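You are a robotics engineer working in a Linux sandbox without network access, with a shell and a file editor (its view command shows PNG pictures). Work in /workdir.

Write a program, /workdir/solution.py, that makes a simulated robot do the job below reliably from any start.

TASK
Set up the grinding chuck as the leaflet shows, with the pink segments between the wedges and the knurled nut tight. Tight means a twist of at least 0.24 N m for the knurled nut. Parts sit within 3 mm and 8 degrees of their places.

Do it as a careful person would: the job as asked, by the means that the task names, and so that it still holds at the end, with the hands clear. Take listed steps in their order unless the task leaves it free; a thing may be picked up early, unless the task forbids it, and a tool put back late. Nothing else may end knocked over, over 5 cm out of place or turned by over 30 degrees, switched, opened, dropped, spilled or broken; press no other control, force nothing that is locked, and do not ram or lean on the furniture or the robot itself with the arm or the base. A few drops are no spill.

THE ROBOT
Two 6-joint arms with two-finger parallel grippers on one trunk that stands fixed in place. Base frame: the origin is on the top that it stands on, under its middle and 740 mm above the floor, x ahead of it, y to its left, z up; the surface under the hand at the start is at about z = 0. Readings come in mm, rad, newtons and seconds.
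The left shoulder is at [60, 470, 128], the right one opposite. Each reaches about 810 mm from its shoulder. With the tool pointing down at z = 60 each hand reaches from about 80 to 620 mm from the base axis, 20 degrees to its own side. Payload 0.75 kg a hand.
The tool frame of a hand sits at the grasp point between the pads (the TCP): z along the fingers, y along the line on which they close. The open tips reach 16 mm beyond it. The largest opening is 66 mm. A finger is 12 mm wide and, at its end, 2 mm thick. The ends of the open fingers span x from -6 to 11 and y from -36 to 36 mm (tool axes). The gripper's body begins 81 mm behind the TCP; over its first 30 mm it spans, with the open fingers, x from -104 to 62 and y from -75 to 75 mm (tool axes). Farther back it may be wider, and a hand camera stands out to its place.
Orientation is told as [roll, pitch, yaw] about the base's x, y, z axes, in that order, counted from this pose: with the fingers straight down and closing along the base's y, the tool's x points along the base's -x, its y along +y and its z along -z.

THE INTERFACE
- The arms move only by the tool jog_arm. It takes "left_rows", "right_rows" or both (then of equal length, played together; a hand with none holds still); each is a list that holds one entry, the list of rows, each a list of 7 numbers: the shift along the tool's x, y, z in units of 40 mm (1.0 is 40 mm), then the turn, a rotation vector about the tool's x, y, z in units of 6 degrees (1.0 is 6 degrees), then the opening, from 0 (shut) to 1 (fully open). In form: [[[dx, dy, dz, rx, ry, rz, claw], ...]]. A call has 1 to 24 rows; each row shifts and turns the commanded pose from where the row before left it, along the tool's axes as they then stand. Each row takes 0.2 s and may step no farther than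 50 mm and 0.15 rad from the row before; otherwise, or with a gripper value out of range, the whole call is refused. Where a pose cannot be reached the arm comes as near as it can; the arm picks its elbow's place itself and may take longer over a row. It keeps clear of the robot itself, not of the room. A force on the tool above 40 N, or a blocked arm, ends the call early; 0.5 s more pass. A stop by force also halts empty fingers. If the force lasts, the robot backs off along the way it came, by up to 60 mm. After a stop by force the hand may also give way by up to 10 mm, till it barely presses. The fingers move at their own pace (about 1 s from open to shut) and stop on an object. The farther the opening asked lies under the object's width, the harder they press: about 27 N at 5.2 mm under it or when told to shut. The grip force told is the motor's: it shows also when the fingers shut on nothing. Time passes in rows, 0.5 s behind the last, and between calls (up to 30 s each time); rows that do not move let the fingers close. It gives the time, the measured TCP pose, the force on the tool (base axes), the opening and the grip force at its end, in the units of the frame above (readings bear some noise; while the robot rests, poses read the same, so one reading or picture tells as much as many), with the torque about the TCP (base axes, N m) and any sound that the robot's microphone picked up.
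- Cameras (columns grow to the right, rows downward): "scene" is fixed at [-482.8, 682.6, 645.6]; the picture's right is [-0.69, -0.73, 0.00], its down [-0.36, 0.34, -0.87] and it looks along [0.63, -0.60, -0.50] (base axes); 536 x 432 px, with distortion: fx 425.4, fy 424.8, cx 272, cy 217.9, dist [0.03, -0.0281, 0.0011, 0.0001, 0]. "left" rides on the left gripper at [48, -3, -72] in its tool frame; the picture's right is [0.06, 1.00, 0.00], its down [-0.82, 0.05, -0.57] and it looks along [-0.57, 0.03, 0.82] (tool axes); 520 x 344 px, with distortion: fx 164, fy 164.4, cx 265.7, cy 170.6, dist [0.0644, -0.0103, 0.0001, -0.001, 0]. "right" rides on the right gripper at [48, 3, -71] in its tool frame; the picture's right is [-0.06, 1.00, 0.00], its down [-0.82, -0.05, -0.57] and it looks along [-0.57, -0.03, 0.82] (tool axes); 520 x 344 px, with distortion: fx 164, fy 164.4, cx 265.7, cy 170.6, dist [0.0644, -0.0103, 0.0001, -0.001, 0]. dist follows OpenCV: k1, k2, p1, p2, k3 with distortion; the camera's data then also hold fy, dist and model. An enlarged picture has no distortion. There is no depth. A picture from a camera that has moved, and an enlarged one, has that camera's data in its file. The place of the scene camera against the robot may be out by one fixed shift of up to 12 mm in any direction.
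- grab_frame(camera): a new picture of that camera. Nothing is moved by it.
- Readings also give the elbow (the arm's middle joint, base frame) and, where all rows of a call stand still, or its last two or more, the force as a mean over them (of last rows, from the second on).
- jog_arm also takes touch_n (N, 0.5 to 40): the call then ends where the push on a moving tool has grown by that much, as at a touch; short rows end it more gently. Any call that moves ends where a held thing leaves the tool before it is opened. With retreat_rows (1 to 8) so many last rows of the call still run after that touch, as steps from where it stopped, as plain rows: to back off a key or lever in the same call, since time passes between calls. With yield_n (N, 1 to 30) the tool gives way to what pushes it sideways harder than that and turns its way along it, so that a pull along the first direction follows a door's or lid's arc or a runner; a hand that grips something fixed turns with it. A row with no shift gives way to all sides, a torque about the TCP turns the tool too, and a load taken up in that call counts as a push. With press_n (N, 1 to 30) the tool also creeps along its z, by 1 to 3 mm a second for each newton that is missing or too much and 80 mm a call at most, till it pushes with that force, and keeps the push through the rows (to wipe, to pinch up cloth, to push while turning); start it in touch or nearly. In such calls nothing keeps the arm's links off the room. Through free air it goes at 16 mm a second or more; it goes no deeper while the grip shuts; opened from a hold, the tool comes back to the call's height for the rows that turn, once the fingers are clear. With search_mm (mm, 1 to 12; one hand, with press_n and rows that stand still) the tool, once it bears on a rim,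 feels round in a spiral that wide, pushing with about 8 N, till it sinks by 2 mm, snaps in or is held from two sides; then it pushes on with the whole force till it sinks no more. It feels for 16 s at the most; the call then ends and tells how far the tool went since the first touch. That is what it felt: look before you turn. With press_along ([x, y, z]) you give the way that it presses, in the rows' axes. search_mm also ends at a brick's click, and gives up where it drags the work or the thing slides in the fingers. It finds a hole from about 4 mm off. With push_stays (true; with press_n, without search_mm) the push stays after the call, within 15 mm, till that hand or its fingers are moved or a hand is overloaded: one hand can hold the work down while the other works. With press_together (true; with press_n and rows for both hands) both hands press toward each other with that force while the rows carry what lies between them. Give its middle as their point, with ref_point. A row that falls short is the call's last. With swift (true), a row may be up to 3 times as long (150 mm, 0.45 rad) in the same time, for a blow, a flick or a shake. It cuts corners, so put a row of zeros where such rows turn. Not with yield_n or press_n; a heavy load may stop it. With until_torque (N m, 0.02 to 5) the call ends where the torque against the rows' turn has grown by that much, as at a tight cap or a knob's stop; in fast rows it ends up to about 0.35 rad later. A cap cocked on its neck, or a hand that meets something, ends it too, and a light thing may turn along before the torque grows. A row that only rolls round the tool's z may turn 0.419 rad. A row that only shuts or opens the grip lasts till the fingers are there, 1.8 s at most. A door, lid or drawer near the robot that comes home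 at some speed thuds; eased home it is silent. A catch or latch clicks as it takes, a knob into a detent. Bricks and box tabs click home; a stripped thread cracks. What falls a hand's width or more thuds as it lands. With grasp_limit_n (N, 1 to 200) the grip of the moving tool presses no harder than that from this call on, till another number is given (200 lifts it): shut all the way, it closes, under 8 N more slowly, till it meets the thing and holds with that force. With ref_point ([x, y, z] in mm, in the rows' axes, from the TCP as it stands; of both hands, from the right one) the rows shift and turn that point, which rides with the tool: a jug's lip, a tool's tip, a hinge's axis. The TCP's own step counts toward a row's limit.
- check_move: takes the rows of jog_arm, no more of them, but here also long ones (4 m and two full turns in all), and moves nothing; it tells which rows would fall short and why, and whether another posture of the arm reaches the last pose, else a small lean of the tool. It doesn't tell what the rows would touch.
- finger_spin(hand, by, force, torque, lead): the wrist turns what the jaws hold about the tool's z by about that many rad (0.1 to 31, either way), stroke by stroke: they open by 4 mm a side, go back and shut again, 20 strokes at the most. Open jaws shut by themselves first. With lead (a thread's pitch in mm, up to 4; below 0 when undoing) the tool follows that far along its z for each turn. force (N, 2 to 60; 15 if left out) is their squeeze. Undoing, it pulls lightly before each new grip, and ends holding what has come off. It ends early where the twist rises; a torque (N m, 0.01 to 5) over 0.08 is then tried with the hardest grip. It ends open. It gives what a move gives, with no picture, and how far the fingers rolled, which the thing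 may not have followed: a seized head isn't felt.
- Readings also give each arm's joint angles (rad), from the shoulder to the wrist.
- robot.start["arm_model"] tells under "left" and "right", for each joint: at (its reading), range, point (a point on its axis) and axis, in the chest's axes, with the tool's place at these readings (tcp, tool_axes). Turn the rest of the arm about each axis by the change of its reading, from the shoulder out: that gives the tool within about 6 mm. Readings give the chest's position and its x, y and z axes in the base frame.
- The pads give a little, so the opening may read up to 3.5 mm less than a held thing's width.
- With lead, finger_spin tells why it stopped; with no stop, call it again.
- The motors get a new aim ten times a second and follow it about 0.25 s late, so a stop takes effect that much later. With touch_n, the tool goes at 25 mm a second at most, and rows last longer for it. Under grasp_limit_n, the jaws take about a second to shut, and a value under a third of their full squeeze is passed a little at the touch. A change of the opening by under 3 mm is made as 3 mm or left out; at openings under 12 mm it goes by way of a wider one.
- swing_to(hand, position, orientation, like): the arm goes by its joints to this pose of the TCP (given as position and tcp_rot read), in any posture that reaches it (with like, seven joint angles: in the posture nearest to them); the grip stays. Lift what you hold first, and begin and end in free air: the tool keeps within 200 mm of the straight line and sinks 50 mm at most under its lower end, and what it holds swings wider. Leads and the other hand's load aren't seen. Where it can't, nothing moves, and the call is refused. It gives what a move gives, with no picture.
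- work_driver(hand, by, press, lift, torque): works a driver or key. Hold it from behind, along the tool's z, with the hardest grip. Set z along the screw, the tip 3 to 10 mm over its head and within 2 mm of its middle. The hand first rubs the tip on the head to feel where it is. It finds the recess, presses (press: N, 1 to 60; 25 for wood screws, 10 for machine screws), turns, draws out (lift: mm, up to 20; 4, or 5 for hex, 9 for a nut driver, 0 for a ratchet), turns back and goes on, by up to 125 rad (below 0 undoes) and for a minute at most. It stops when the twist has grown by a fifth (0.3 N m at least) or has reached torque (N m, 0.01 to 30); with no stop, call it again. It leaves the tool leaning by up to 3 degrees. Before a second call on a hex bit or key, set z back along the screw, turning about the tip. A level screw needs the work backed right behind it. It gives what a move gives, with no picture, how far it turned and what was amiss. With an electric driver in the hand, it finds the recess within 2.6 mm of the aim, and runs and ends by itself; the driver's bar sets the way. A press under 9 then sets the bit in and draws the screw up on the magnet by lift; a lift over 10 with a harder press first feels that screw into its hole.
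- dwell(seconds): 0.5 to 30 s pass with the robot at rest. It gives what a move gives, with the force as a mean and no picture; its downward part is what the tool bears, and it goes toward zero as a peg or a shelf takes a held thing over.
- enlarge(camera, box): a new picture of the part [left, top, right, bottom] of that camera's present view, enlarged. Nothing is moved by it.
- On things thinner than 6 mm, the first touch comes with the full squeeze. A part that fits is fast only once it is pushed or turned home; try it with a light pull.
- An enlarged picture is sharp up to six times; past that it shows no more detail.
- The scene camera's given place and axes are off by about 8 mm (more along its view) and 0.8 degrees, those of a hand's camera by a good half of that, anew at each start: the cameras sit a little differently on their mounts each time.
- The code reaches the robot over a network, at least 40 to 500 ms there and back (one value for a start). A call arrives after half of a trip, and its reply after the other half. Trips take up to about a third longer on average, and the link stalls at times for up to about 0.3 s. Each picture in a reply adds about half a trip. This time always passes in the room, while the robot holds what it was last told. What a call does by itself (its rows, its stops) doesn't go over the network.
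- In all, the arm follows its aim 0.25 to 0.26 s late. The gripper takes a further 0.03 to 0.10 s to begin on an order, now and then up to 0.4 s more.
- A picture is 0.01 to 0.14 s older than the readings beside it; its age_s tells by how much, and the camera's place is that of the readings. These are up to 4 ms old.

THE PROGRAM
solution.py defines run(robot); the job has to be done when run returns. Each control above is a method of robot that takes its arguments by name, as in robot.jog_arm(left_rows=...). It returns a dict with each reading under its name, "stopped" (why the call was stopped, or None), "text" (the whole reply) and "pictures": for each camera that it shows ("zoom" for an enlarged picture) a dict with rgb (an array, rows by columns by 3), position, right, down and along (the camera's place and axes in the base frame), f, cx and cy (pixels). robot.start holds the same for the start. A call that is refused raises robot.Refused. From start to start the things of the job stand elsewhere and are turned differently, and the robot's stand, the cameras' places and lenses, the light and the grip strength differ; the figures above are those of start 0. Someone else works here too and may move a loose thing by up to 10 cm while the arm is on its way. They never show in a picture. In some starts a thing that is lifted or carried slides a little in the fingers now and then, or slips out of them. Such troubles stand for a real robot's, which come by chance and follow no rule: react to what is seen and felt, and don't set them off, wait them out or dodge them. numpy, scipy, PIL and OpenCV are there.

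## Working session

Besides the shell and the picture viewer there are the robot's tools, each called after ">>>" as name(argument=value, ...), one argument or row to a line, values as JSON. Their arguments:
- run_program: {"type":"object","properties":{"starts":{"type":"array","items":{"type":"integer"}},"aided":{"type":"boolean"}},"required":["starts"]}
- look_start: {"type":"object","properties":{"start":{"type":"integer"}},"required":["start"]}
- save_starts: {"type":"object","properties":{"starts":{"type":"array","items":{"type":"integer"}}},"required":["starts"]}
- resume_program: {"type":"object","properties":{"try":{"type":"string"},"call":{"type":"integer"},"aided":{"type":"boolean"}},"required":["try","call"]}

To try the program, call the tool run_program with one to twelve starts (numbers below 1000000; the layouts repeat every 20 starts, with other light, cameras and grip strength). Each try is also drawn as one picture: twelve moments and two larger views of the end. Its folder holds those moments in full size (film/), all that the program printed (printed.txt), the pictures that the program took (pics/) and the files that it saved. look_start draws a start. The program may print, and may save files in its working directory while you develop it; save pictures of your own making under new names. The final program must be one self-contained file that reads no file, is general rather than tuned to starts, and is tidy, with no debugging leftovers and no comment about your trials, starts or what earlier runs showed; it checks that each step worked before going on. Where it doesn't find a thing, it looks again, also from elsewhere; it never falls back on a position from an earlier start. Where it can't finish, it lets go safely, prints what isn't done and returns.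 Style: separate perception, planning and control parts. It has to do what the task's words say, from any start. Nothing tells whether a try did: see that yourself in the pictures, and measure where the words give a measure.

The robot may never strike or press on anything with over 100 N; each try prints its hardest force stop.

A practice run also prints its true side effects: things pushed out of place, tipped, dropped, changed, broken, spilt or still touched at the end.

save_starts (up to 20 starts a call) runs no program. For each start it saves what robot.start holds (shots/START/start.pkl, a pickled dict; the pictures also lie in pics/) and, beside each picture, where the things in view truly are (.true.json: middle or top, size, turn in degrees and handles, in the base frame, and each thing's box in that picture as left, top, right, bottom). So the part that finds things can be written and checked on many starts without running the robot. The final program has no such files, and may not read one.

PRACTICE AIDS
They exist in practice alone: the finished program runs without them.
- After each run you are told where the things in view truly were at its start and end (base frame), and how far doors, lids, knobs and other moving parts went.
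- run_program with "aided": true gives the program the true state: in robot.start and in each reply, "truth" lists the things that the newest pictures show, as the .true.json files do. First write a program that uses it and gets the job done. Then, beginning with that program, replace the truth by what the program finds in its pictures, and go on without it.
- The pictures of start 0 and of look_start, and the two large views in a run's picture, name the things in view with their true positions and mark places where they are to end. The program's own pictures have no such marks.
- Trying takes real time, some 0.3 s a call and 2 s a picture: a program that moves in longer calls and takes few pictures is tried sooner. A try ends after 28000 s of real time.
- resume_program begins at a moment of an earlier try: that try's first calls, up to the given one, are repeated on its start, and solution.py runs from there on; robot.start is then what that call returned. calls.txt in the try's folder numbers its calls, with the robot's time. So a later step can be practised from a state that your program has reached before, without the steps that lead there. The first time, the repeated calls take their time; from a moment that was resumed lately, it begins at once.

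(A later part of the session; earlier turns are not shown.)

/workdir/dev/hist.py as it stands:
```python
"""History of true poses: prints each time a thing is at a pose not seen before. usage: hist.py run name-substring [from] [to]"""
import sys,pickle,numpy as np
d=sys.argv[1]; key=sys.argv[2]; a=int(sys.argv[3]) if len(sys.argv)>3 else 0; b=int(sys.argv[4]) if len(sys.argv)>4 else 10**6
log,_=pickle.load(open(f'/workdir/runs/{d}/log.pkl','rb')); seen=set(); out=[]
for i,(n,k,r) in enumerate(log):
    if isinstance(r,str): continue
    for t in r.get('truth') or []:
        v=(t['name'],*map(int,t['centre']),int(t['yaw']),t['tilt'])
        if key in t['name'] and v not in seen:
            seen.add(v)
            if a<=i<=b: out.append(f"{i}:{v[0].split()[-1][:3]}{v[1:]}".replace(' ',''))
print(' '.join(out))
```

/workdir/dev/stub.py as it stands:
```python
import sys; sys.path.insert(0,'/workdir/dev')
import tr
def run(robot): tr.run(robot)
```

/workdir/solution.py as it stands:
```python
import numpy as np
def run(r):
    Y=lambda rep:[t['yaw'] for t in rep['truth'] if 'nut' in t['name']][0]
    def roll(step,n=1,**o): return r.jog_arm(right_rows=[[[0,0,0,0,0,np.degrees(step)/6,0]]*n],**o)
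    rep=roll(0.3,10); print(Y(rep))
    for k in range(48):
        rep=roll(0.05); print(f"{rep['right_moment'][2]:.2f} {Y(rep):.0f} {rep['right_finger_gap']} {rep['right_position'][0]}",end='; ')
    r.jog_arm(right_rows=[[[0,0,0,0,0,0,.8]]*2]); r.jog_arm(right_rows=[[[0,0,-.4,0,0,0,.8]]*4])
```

```bash
cd /workdir; cp dev/stub.py solution.py; python3 dev/lg.py 024_start61 410 428 | cut -c1-220; python3 dev/hist.py 024_start61 segment 410 428; python3 dev/lg.py 024_start155 350 384 | cut -c1-220; python3 dev/hist.py 024_start155 "" 350 384; awk '$1>=335 && $1<=356' runs/024_start155/trace.txt | cut -c1-150
```

```text
410 jog l 3 [0.4 1.4 9.7] rz -0.01 q 0.049 M 0.04 [165.0, 0.0] t 590.4 [159.3 129.9  92.7] F [1.0, -2.7, 6.7] gap 34.8 0.0 ('segment', [160.0, 134.0, 32.0], 19.0)   
412 jog l 6 [ 0.4 -1.1 32.4] rz -0.0 q 0.052 M -0.1 [165.0, 0.0] t 592.9 [159.2 129.9  58.7] F [1.2, -4.4, 7.4] gap 34.8 0.0 ('segment', [160.0, 134.0, 32.0], 19.0)   
413 jog l 3 [ 0.1 -0.6  4.8] rz -0.0 q 0.056 M -0.04 [165.0, 0.0] t 594.3 [158.9 130.5  53.5] F [1.0, -3.6, 7.3] gap 34.8 0.1 ('segment', [160.0, 134.0, 32.0], 19.0)   
414 jog l 2 [-2.8  0.8 -7.1] rz 0.0 q 0.056 M 0.05 [165.0, 0.0] t 595.6 [159.1 130.5  53.3] F [1.0, -2.4, 0.3] gap 34.8 0.0 ('segment', [160.0, 134.0, 32.0], 19.0)   
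415 jog l 2 [0. 0. 0.] rz 0.0 q 0.059 M -0.01 [165.0, 0.0] t 597.2 [159.1 130.4  53.4] F [1.6, -5.7, -0.7] gap 20.0 19.8 ('segment', [160.0, 134.0, 32.0], 19.0)   
416 jog l 5 [ -3.6  -0.3 -27.8] rz 0.0 q 0.061 M 0.03 [165.0, 0.0] t 599.0 [159.5 129.3  74.1] F [0.1, 2.9, -10.5] gap 20.0 19.4 ('segment', [161.0, 134.0, 32.0], 18.0)   
418 jog l 5 [ -1.   -0.  -25.6] rz -0.0 q 0.061 M 0.02 [165.0, 0.0] t 601.5 [158.9 130.5  98.4] F [-0.5, 1.8, -10.4] gap 20.0 19.9 ('segment', [161.0, 135.0, 57.0], 19.0)   
419 jog l 11 [14.6 74.7 46.9] rz -0.44 q 0.29 M 0.04 [165.0, 0.0] t 604.5 [218.6 171.7  73. ] F [3.0, -5.6, 18.8] gap 20.0 20.2 ('segment', [217.0, 176.0, 32.0], 44.0)   
421 jog l 3 [0.6 0.4 0.7] rz 0.0 q 0.288 M -0.02 [165.0, 0.0] t 606.5 [218.7 171.9  72.7] F [-0.2, -1.5, 18.8] gap 20.0 20.2 ('segment', [218.0, 176.0, 32.0], 44.0)   
422 jog l 4 [0.2 0.1 4.9] rz -0.0 q 0.286 M -0.06 [165.0, 0.0] t 608.2 [219.5 170.8  71.1] F [-0.7, -1.5, 24.0] gap 20.0 19.9 ('segment', [218.0, 175.0, 32.0], 44.0)   
423 jog l 2 [ -6.1  -3.1 -16. ] rz 0.01 q 0.288 M 0.05 [165.0, 0.0] t 609.5 [219.7 170.9  71.1] F [-5.2, 11.2, -4.2] gap 20.0 19.4 ('segment', [218.0, 175.0, 32.0], 44.0)   
424 jog l 2 [0. 0. 0.] rz 0.0 q 0.29 M 0.02 [165.0, 0.0] t 611.7 [219.8 170.7  71.2] F [-0.4, 2.3, -0.1] gap 29.6 0.0 ('segment', [218.0, 176.0, 32.0], 44.0)   
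425 jog l 6 [ -4.7  -1.4 -53.3] rz 0.0 q 0.29 M 0.05 [165.0, 0.0] t 613.8 [220.  169.6 116. ] F [-1.6, 1.0, -10.8] gap 29.6 0.0 ('segment', [218.0, 176.0, 32.0], 44.0)   
426 jog l 2 [0. 0. 0.] rz 0.0 q 0.29 M 0.04 [165.0, 0.0] t 615.0 [220.  169.6 117.1] F [0.1, -1.0, -9.0] gap 29.6 0.1 ('segment', [218.0, 176.0, 32.0], 44.0)   
427 jog l 4 [ -1.   -0.7 -16. ] rz 0.0 q 0.291 M 0.0 [165.0, 0.0] t 616.5 [220.5 168.4 131.9] F [-0.3, 0.9, -10.2] gap 29.6 0.1 ('segment', [218.0, 176.0, 32.0], 44.0)   
428 swi l 1 [0 0 0] rz 0.0 q 0.291 M 0.01 [165.0, 0.0] t 617.5 [220.6 168.4 131.6] F [0.8, 0.5, 3.9] gap 29.6 0.1 ('segment', [218.0, 176.0, 32.0], 44.0)   
415:seg(160,134,32,19,1) 416:seg(161,134,32,18,1) 418:seg(161,135,57,19,1) 419:seg(217,176,32,44,2) 421:seg(218,176,32,44,1) 422:seg(218,175,32,44,2) 423:seg(218,175,32,44,1) 424:seg(218,176,32,44,0)
350 jog l 5 [  1.    3.1 -24.3] rz 0.0 q -2.48 M 0.07 [165.0, 0.0] t 488.0 [ 75.8 240.7  74.6] F [0.9, -1.7, -10.5] gap 19.7 24.7 ('segment', [83.0, 238.0, 51.0], 40.0)   
352 jog l 24 [-40.8 189.4 -37.1] rz -2.43 q -0.051 M -0.01 [165.0, 0.0] t 494.4 [100.9   0.7 118. ] F [-1.4, 11.3, -0.5] gap 19.7 24.9 ('segment', [103.0, 6.0, 92.0], 179.0)   
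353 jog l 2 [ 0.   1.3 20. ] rz -0.0 q -0.051 M 0.02 [165.0, 0.0] t 495.5 [101.1   0.2  99.5] F [0.2, -3.8, 3.9] gap 19.7 24.8 ('segment', [103.0, 5.0, 73.0], 179.0)   
356 jog l 3 [-6.3 -1.2 -5.8] rz -0.0 q -0.03 M 0.03 [165.0, 0.0] t 497.8 [101.6  -4.7 101.1] F [-1.6, 19.7, -4.2] gap 19.7 25.2 ('segment', [104.0, 1.0, 75.0], -180.0)   
357 jog l 3 [-0.3  1.1 -1. ] rz 0.01 q -0.045 M 0.03 [165.0, 0.0] t 499.1 [102.1  -5.7 101.9] F [-2.6, 18.7, -3.7] gap 19.7 24.8 ('segment', [104.0, 0.0, 76.0], 179.0)   
358 jog l 4 [  0.8   0.6 -17.6] rz -0.01 q -0.04 M 0.01 [165.0, 0.0] t 500.6 [102.7  -5.2 103.4] F [-1.0, 0.7, -9.8] gap 19.7 25.2 ('segment', [105.0, 0.0, 77.0], 180.0)   
359 jog l 3 [ 0.5 -0.   1.6] rz 0.0 q -0.044 M 0.02 [165.0, 0.0] t 501.9 [104.8  -6.1 103.8] F [1.3, -21.1, -0.7] gap 19.7 24.9 ('segment', [107.0, 0.0, 78.0], 180.0)   
360 jog l 3 [ 0.1 -1.6  0.2] rz 0.01 q -0.044 M -0.06 [165.0, 0.0] t 503.2 [104.6  -6.5 104. ] F [3.8, -21.0, -0.6] gap 19.7 25.2 ('segment', [106.0, -1.0, 78.0], 180.0)   
361 jog l 3 [ 1.5 -0.8  0.2] rz -0.0 q -0.042 M -0.01 [165.0, 0.0] t 504.6 [103.2  -5.6 103.4] F [2.7, -19.4, -1.5] gap 19.7 25.5 ('segment', [105.0, 0.0, 77.0], 180.0)   
364 jog l 5 [-1.1  2.1 24.6] rz -0.0 q -0.042 M 0.0 [165.0, 0.0] t 507.1 [103.   -5.7  96. ] F [-1.1, 4.8, 1.7] gap 19.7 25.1 ('segment', [105.0, 0.0, 70.0], 180.0)   
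365 jog l 3 [-0.2  0.8  4.7] rz -0.0 q -0.042 M -0.05 [165.0, 0.0] t 508.4 [103.2  -7.   92.8] F [-1.2, -1.5, 5.0] gap 19.7 24.9 ('segment', [105.0, -1.0, 67.0], 180.0)   
366 jog l 5 [ -0.6  -0.6 -15.2] rz 0.0 q -0.04 M -0.01 [165.0, 0.0] t 510.1 [103.3  -6.1  91.2] F [2.2, -19.1, 1.4] gap 19.7 25.0 ('segment', [105.0, 0.0, 65.0], 180.0)   
367 jog l 5 [ 0.6  1.7 24.6] rz -0.0 q -0.04 M -0.02 [165.0, 0.0] t 511.9 [103.3  -6.3  90.7] F [-0.6, -0.1, 13.1] gap 19.7 24.8 ('segment', [105.0, 0.0, 65.0], 180.0)   
370 check_move left
371 jog l 8 [ -1.1  -3.9 -55.8] rz 0.01 q -0.04 M -0.01 [165.0, 0.0] t 515.1 [103.   -5.7 115.5] F [-1.0, 0.2, -9.8] gap 19.7 25.2 ('segment', [105.0, 0.0, 90.0], 180.0)   
372 jog l 6 [ 1.3  1.3 29.8] rz -0.01 q -0.04 M 0.02 [165.0, 0.0] t 517.0 [103.1  -5.7 109.6] F [0.1, -2.7, 4.9] gap 19.7 25.4 ('segment', [105.0, 0.0, 84.0], 180.0)   
373 jog l 3 [-0.2  0.3  5.1] rz 0.0 q -0.04 M -0.04 [165.0, 0.0] t 518.4 [103.   -5.4 104.4] F [1.1, -1.3, 5.3] gap 19.7 24.9 ('segment', [105.0, 0.0, 78.0], 180.0)   
374 jog l 3 [-0.2  0.2  5.1] rz -0.0 q -0.04 M -0.02 [165.0, 0.0] t 519.7 [103.   -5.3  98.7] F [0.1, -3.0, 4.7] gap 19.7 25.2 ('segment', [105.0, 0.0, 73.0], 180.0)   
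375 jog l 3 [-0.2  0.3  5.1] rz -0.0 q -0.04 M 0.0 [165.0, 0.0] t 521.1 [103.1  -5.5  93.8] F [0.0, -2.4, 4.8] gap 19.7 25.1 ('segment', [105.0, 0.0, 68.0], 180.0)   
376 jog l 3 [-0.2  0.3  5.1] rz -0.01 q -0.037 M -0.1 [165.0, 0.0] t 522.4 [103.2  -5.8  88.6] F [-0.3, -2.6, 5.1] gap 19.7 24.9 ('segment', [105.0, 0.0, 63.0], 180.0)   
377 jog l 3 [-0.2  0.3  5.1] rz 0.01 q -0.037 M -0.01 [165.0, 0.0] t 523.7 [103.2  -6.   84.2] F [-0.2, -3.0, 4.5] gap 19.7 24.8 ('segment', [105.0, 0.0, 58.0], 180.0)   
378 jog l 3 [-0.2 -0.2  5.2] rz -0.0 q -0.037 M 0.02 [165.0, 0.0] t 525.0 [103.2  -6.3  79.6] F [0.4, -3.0, 4.5] gap 19.7 25.2 ('segment', [105.0, 0.0, 53.0], 180.0)   
379 jog l 3 [-0.2  0.6  5.1] rz 0.0 q -0.037 M -0.02 [165.0, 0.0] t 526.3 [103.3  -6.3  74.1] F [-0.4, -2.5, 5.6] gap 19.7 25.0 ('segment', [105.0, 0.0, 48.0], 180.0)   
380 jog l 3 [-0.2  0.4  5.1] rz -0.01 q -0.038 M 0.02 [165.0, 0.0] t 527.8 [103.4  -7.1  72.2] F [-0.4, 2.4, 11.0] gap 19.7 25.0 ('segment', [105.0, -1.0, 46.0], 180.0)   
381 jog l 3 [-0.2  0.8  5.1] rz 0.0 q -0.037 M -0.02 [165.0, 0.0] t 529.1 [103.5  -7.2  72.1] F [0.7, -0.6, 16.8] gap 19.7 25.1 ('segment', [105.0, -1.0, 46.0], 180.0)   
382 jog l 2 [0. 0. 0.] rz 0.0 q -0.037 M 0.01 [165.0, 0.0] t 530.4 [103.2  -6.5  63.2] F [0.1, -3.6, 5.8] gap 30.6 0.0 ('segment', [105.0, -1.0, 46.0], 180.0)   
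383 check_move left
384 jog l 9 [ -1.1  -5.  -81.8] rz 0.01 q -0.038 M 0.0 [165.0, 0.0] t 533.1 [103.2  -7.2 124. ] F [0.5, -0.5, -8.4] gap 30.6 0.1 ('segment', [105.0, -1.0, 46.0], 180.0)   
350:seg(83,238,51,40,0) 352:seg(103,6,92,179,3) 353:seg(103,5,73,179,3) 356:seg(104,1,75,-180,1) 357:seg(104,0,76,179,1) 358:seg(105,0,77,180,1) 359:seg(107,0,78,180,1) 360:seg(106,-1,78,180,1) 364:seg(105,0,70,180,1) 365:seg(105,-1,67,180,1) 366:seg(105,0,65,180,1) 367:wed(113,-30,25,-151,0) 368:seg(105,0,58,180,0) 369:seg(105,-1,57,180,1) 370:seg(105,0,56,180,0) 371:seg(105,0,90,180,1) 372:seg(105,0,84,180,1) 373:seg(105,0,78,180,1) 374:seg(105,0,73,180,1) 375:seg(105,0,68,180,1) 376:seg(105,0,63,180,1) 377:seg(105,0,58,180,1) 378:seg(105,0,53,180,1) 379:seg(105,0,48,180,1) 380:seg(105,-1,46,180,0)
339  part 0.61 [-1.1 -0.1  0.2 -0.3 -0.1  0.3]
342  part 0.61 [ 0.1 -0.3 -0.2 -0.   0.   0.1]
351  held 0.65 [-0.1  0.9 -0.   0.1  0.2 -0.2] 19.7
355  held 0.61 [ 0.1 -1.  -1.9  3.1  0.  -0.4] 19.7
355  aim [ 2.5 -3.6 26.8  2.4 -0.4 -0.4] chuck 0.51 [-0.2 -0.2 -0.1 -0.3 -0.1 -0.1]
```

```bash
cd /workdir; python3 - <<'E'
import pickle,numpy as np
for d in('024_start155','024_start157'):
    log,_=pickle.load(open(f'/workdir/runs/{d}/log.pkl','rb')); last={}; D=[]
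    for i,(n,k,r) in enumerate(log):
        if isinstance(r,str): continue
        if n=='enlarge':
            if not D: print(list(r.keys()), list(r['pictures']['zoom'].keys()))
            s=k['camera']; p=np.array(r['pictures']['zoom']['position'])
            if s+'_position' in r: D.append((np.linalg.norm(np.array(r[s+'_position'])-last[s]),i))
            else: D.append((0,i))
        elif n!='check_move':
            for s in('left','right'): last[s]=np.array(r[s+'_position'])
    D=np.array(D); print(np.percentile(D[:,0],[50,90,99]),D[D[:,0]>.6])
E
```

```text
['stopped', 'text', '3.53 times; it has an f, cx and cy of its own', 'truth', 'pictures'] ['position', 'right', 'down', 'along', 'f', 'cx', 'cy', 'age_s', 'rgb']
[0. 0. 0.] []
['stopped', 'text', '3.50 times; it has an f, cx and cy of its own', 'truth', 'pictures'] ['position', 'right', 'down', 'along', 'f', 'cx', 'cy', 'age_s', 'rgb']
[0. 0. 0.] []
```

```bash
cd /workdir; wc -l src/*.py; cat src/i_hand.py
```

```text
   97 src/a_geometry.py
  201 src/b_models.py
  186 src/c_fit.py
  202 src/d_find.py
  121 src/e_kin.py
  312 src/f_plan.py
  225 src/g_arm.py
  192 src/h_look.py
  361 src/i_hand.py
 1897 total


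# --------------------------------------------------------------------- control: handling parts

TIGHT = 0.24
WRIST_RANGE = 2.85


class Handler:
    """Carries out one transfer. held is the part's pose in the hand's frame while the fingers are shut on it."""

    def __init__(self, lookout, transfer):
        self.lookout, self.world = lookout, lookout.world
        self.arm, self.part, self.kind, self.grasp = transfer.arm, transfer.part, transfer.part.kind, transfer.grasp
        self.start, self.seat, self.held = transfer.start, transfer.seat, None
        self.bound_for = self.start @ self.grasp.hand
        self.goal = transfer.goal if self.seat is None else inv(self.world.chuck) @ transfer.goal

    # Seeing

    def close_box(self, T):
        return self.arm.box_round(apply(T, self.kind.solid.corners), 0.07)

    def chuck_box(self):
        return self.arm.box_round(apply(self.world.chuck, CHUCK.corners), 0.03)

    def see_part(self, shot, T):
        """The pose of the part that is to be picked, fitted from one near it."""
        found = fit_loose_part(shot, self.kind, [T], self.world.faces_near(T, self.part))
        if self.part not in self.world.parts or found.score < 0.3:
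            self.world.forget(self.part)
            raise Trouble(f"the {self.kind.name} is not where it was")
        seen = Part(self.kind, found.pose)
        if np.isinf(awkwardness(self.world, self.arm, seen.pose @ self.grasp.hand, self.grasp.width + PICK_PLAY - 5, self.part)):
            self.world.forget(self.part)
            self.world.parts.append(seen)
            raise Trouble(f"there is less room round the {self.kind.name} than it seemed")
        return found.pose

    def see_held(self, shot):
        """Find how the part sits between the fingers, where it may have slid or turned."""
        T, axes, pad = shot.hand @ self.held, np.kron(np.eye(2), self.held[:3, :3]), pose([3, 0, TIP - 5])
        slid = [shot.hand @ pad @ pose([x, 0, z]) @ pitched(a) @ inv(pad) @ self.held
                for x, z in ((0, 0), (0, 5), (0, 10), (5, 3), (-5, 3)) for a in (0, -12, 12, -25, 25)]
        found = refit(shot, self.kind.solid, T, axes.T @ doubt(4, 0.7, 4, 1.5, 6, 2) @ axes, self.world.faces_near(T), slid)
        if found.score < 0.3 or not self.holding():
            raise Trouble(f"the {self.kind.name} is not between the fingers as it should be")
        self.held = inv(shot.hand) @ found.pose

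    def holding(self):
        return self.arm.claw == 0 and -5 < self.arm.gap - self.grasp.width < 3

    def aim(self):
        """Look at the held part and its goal; gives the hand pose that puts it there."""
        shot = self.arm.shoot(self.close_box(self.arm.hand @ self.held), *[self.chuck_box()] * (self.seat is not None))
        self.see_held(shot)
        frame = pose() if self.seat is None else self.lookout.see_chuck(shot, apply(shot.hand @ self.held, self.kind.solid.triangles))
        return frame @ self.goal @ inv(self.held)

    def miss(self, target):
        return self.arm.miss(target, self.held[:3, 3])

    def check_seat(self):
        T = self.world.chuck @ self.goal
        shot = self.arm.shoot(self.close_box(T), self.chuck_box())
        chuck = self.lookout.see_chuck(shot, apply(T, self.kind.solid.triangles))
        if not self.lookout.check_seat(shot, chuck, self.kind, self.seat):
            raise Trouble(f"the {self.kind.name} does not sit right")

    # Picking

    def pick(self):
        arm, T = self.arm, self.start
        hand = T @ self.grasp.hand
        arm.grip(self.grasp.width + PICK_PLAY)
        self.lookout.travel(arm, raised(hand, max(45, 100 - hand[2, 3])))
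        shot = arm.shoot(self.close_box(T), arm.box_round(column(90, 1, T[:2, 3]).reshape(-1, 3), 0))
        self.lookout.take_in(shot)
        T = self.see_part(shot, T)
        hand = T @ self.grasp.hand
        if not arm.may_go(hand):
            raise Blocked(f"the hand would meet the robot at the {self.kind.name}")
        arm.line(raised(hand, apply(T, self.kind.solid.corners)[:, 2].max() + 12 - apply(hand, UP * TIP)[2]))
        T = self.see_part(arm.shoot(self.close_box(T)), T)
        hand = T @ self.grasp.hand
        arm.settle(raised(hand, arm.miss(hand)[1]), 1.5, 4)
        arm.line(raised(hand, 5), 10)
        self.world.forget(self.part)
        if not arm.settle(hand, 1.1, 1.2):
            raise Trouble(f"the fingers do not get round the {self.kind.name}")
        arm.relax()
        arm.grip(0)
        if not self.holding():
            raise Trouble(f"the fingers did not shut on the {self.kind.name}")
        self.held = pose([0, -apply(inv(arm.hand) @ T, self.grasp.contact)[1], 0]) @ inv(arm.hand) @ T
        arm.lift(20, 10)
        self.see_held(arm.shoot(self.close_box(arm.hand @ self.held)))

    # Placing

    def carry(self, height):
        """Bring the part to this height above its goal; gives the hand pose for the goal itself, as far as it is known."""
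        target = (pose() if self.seat is None else self.world.chuck) @ self.goal @ inv(self.held)
        self.lookout.travel(self.arm, raised(target, height), apply(self.held, self.kind.solid.points[::4]))
        return target

    def line_up(self, height):
        """Bring the part exactly above its goal, by sight; gives the hand pose for the goal itself."""
        bounds = (2.5, 4, 2.5) if self.seat is None else (0.9, 3, 1.0)
        for _ in range(4):
            target = self.aim()
            if np.all(np.abs(self.miss(raised(target, height))) < bounds):
                return target
            self.arm.settle(raised(target, height), 0.6 * bounds[0], 2, self.held[:3, 3])
        return target

    def lower(self, target, overshoot):
        """Go straight down in short steps till the part is there or is held up."""
        height = self.miss(target)[1]
        for goal in np.linspace(height, -overshoot, int(max(0, height + overshoot) / 5.5) + 2)[1:]:
            self.arm.line(raised(target, goal), 8, learn=False)
            if self.miss(target)[1] > goal + 6:
                break

    def let_go(self):
        self.arm.relax()
        self.arm.grip(self.arm.gap + RELEASE_PLAY)
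        self.held = None
        self.arm.lift(45)

    def stand_on_table(self):
        target = self.carry(12)
        with contextlib.suppress(Trouble):
            target = self.line_up(12)
        self.lower(target, 1.5)
        self.let_go()
        self.world.parts.append(Part(self.kind, self.goal))

    def goes_in(self, target):
        """Lower the part into its seat; tells whether it got there."""
        self.lower(target, 2)
        aside, above, _ = self.miss(self.aim())
        return aside < 2 and above < 4

    def lift_out(self, height):
        self.arm.lift(height - self.miss(self.world.chuck @ self.goal @ inv(self.held))[1], 10)

    def insert(self):
        """Put the part in its place, lifting it and aiming anew where it catches."""
        hover = self.kind.entry + 9
        self.carry(hover)
        for _ in range(4):
            if self.goes_in(self.line_up(hover)):
                return
            self.lift_out(hover)
        raise Trouble(f"the {self.kind.name} does not go into its place")

    # The whole transfer

    def carry_out(self):
        self.pick()
        self.bound_for = (pose() if self.seat is None else self.world.chuck) @ self.goal @ self.grasp.hand
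        if self.seat is None:
            return self.stand_on_table()
        self.insert()
        self.let_go()
        self.check_seat()

    def recover(self):
        """After trouble: stand a part that is still held on the table, free the hand, and see what became of the chuck."""
        arm, seat, at_chuck = self.arm, self.seat, apart(self.arm.hand, self.world.chuck) < 100
        if self.held is not None and self.holding():
            with contextlib.suppress(Trouble):
                arm.lift(25, 10)
                self.seat, self.goal = None, set_down_pose(self.world, arm, self.kind, self.grasp, arm.hand)
                self.stand_on_table()
        if self.held is not None and self.holding():
            with contextlib.suppress(Trouble):
                self.lower(raised(arm.hand, -apply(arm.hand @ self.held, self.kind.solid.corners)[:, 2].min()), 0)
        arm.withdraw(self.grasp.width + RELEASE_PLAY)
        if at_chuck:
            self.lookout.inspect(arm, [(self.kind, seat)] * (seat is not None))


class NutHandler(Handler):
    """Starts the nut on its thread. It is only ever turned clockwise on the stud, so the wrist is wound back beforehand."""

    def insert(self):
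        joints = self.arm.calibration.joints(self.world.chuck @ self.goal @ inv(self.held))
        self.goal = self.goal @ yawed(np.degrees(WRIST_RANGE + joints[5] * self.arm.chain.mirror))
        super().insert()

    def on_stud(self):
        aside, above, _ = self.miss(self.aim())
        return aside < 2 and above < NUT.entry + 1.5

    def goes_in(self, target):
        """Set the nut on the stud and give it one stroke; tells whether it then withstands a light pull."""
        self.lower(raised(target, NUT.entry), 2)
        if not self.on_stud():
            return False
        self.arm.roll(WRIST_RANGE - self.arm.wrist, until_torque=0.15)
        self.arm.line(raised(self.arm.hand, 6), 8, learn=False)
        return self.on_stud()

    def lift_out(self, height):
        super().lift_out(height)
        self.arm.roll(-WRIST_RANGE - self.arm.wrist)


class Tightener:
    """Runs the nut down the stud, stroke by stroke, and tightens it.

    nut is its pose as it was seen last, and twist is the most that it has withstood.
    """

    GRASP, OPEN = Grasp(UP * 3, hand_down([0, 0, 0], 0), 0, 32, pad=0), 52

    def __init__(self, lookout, arm):
        self.lookout, self.arm, self.twist = lookout, arm, 0.0
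        self.nut = raised(lookout.world.chuck @ NUT.seats[0], NUT.entry - 2)

    def see_nut(self):
        """Gives the hand pose, at the present yaw, that has the nut in the middle of the fingers."""
        shot = self.arm.shoot(self.arm.box_round(apply(self.nut, NUT.solid.corners), 0.1))
        others = [pose(shift) @ self.nut for shift in itertools.product((0, -4, 4), repeat=3)]
        found = refit(shot, NUT.solid, self.nut, doubt(2, 2, 3, 0.5, 0.5, 1), NO_TRIANGLES, others, 0.55)
        if found.score < 0.4:
            raise Trouble("the nut is not where it was")
        self.nut = pose(found.pose[:3, 3])
        return hand_down(self.nut[:3, 3] + UP * self.GRASP.hand[2, 3], yaw_of(self.arm.hand) + 180)

    def wind_back(self):
        self.arm.grip(self.OPEN)
        self.arm.roll(-WRIST_RANGE - self.arm.wrist)

    def approach(self):
        self.nut[:2, 3] = self.lookout.world.chuck[:2, 3]
        self.lookout.travel(self.arm, chuck_view(self.arm, self.nut, 0, self.nut[2, 3] + 50, 0))
        self.wind_back()
        self.arm.settle(raised(self.see_nut(), 25), 1.5, 4)
        self.arm.line(raised(self.see_nut(), 3), 10)

    def regrip(self):
        """Open, turn back, and centre the open fingers on the nut."""
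        self.wind_back()
        if not self.arm.settle(self.see_nut(), 1.0, 2.0):
            raise Trouble("the fingers do not get round the nut")
        self.arm.relax()

    def run_down(self):
        """Give the nut whole turns of the wrist till it resists."""
        self.approach()
        for _ in range(10):
            self.regrip()
            self.arm.grip(0)
            if self.arm.roll(WRIST_RANGE - self.arm.wrist, until_torque=0.15) or apart(self.arm.hand, self.nut) > 4:
                return self.arm.withdraw(self.OPEN)
        raise Trouble("the nut turns without end")

    def creep(self, steps):
        """Turn on in small steps and give the twist that is read after each."""
        for _ in range(steps):
            if self.arm.roll(0.06):
                raise Trouble("the hand was stopped while it turned the nut")
            yield self.arm.twist

    def strain(self):
        """Turn slowly till the nut resists well beyond tight or the fingers begin to slide round it.

        Gives the greatest steady twist, less the wrist's friction.
        """
        friction = np.mean(list(self.creep(4)))
        self.arm.grip(0)
        readings, best, start = [], 0.0, self.arm.hand
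        for reading in self.creep(50):
            readings.append(reading - friction)
            best = max(best, np.sum(readings[-3:]) / 3)
            if best > 1.5 * TIGHT or apart(self.arm.hand, start) > 4:
                break
        return best

    def tighten(self):
        self.approach()
        for _ in range(4):
            self.regrip()
            if self.nut[2, 3] > NUT.seats[0][2, 3] + 2:
                raise Trouble("the nut sticks above its place")
            self.twist = max(self.twist, self.strain())
            if self.twist > 1.3 * TIGHT:
                break
        self.arm.withdraw(self.OPEN)


# ------------------------------------------------------------------------------------- the job

def transfer_one(lookout, kind):
    """Plan and carry out one transfer of a part of this kind; gives the arm that worked."""
    world = lookout.world
    if not world.loose(kind):
        raise Trouble(f"a {kind.name} is nowhere to be seen")
    transfer = plan_transfer(world, lookout.arms, kind)
    handler = (NutHandler if kind is NUT and transfer.seat is not None else Handler)(lookout, transfer)
    try:
        handler.carry_out()
    except Trouble as trouble:
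        print(f"Trying again: {trouble}.")
        world.setbacks.append((handler.arm, handler.bound_for, np.inf if isinstance(trouble, Blocked) else 2))
        handler.recover()
        lookout.search(handler.arm.hand)
    return handler.arm


def assemble(lookout):
    """Bring the parts onto the chuck in the leaflet's order; gives the arm that started the nut."""
    world = lookout.world
    lookout.search(world.chuck)
    for _ in range(60):
        kind = world.next_kind()
        if kind in world.missing():
            lookout.search(world.chuck)
        arm = transfer_one(lookout, kind)
        if kind is SEGMENT and world.next_kind() is STAR:
            lookout.inspect(arm)
        if world.next_kind() is None:
            return arm
    raise Trouble(f"too many tries with the {kind.name} failed")


def screw_down(lookout, arm):
    """Gives the twist that the nut took."""
    tightener = Tightener(lookout, arm)
    for _ in range(5):
        try:
            tightener.run_down()
            tightener.tighten()
        except Trouble as trouble:
            print(f"Trying again: {trouble}.")
            arm.withdraw(tightener.OPEN)
        lookout.inspect(arm)
        if tightener.twist > 1.1 * TIGHT:
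            break
    return tightener.twist


def run(robot):
    world, twist_taken = World(), 0.0
    lookout = Lookout([Arm(robot, side) for side in ("right", "left")], world)
    try:
        lookout.prepare()
        twist_taken = screw_down(lookout, assemble(lookout))
    except (Trouble, robot.Refused) as trouble:
        print(f"Giving up: {trouble}.")
    for kind in KINDS:
        if world.free_seats(kind):
            print(f"Not done: {len(world.free_seats(kind))} x {kind.name} not in place.")
    if twist_taken < 1.1 * TIGHT:
        print(f"Not done: the nut is not known to be tight; it took {twist_taken:.2f} N m.")
    for arm in lookout.arms:
        with contextlib.suppress(Trouble):
            arm.follow(plan_route(world, arm, parked_pose(arm)))
```

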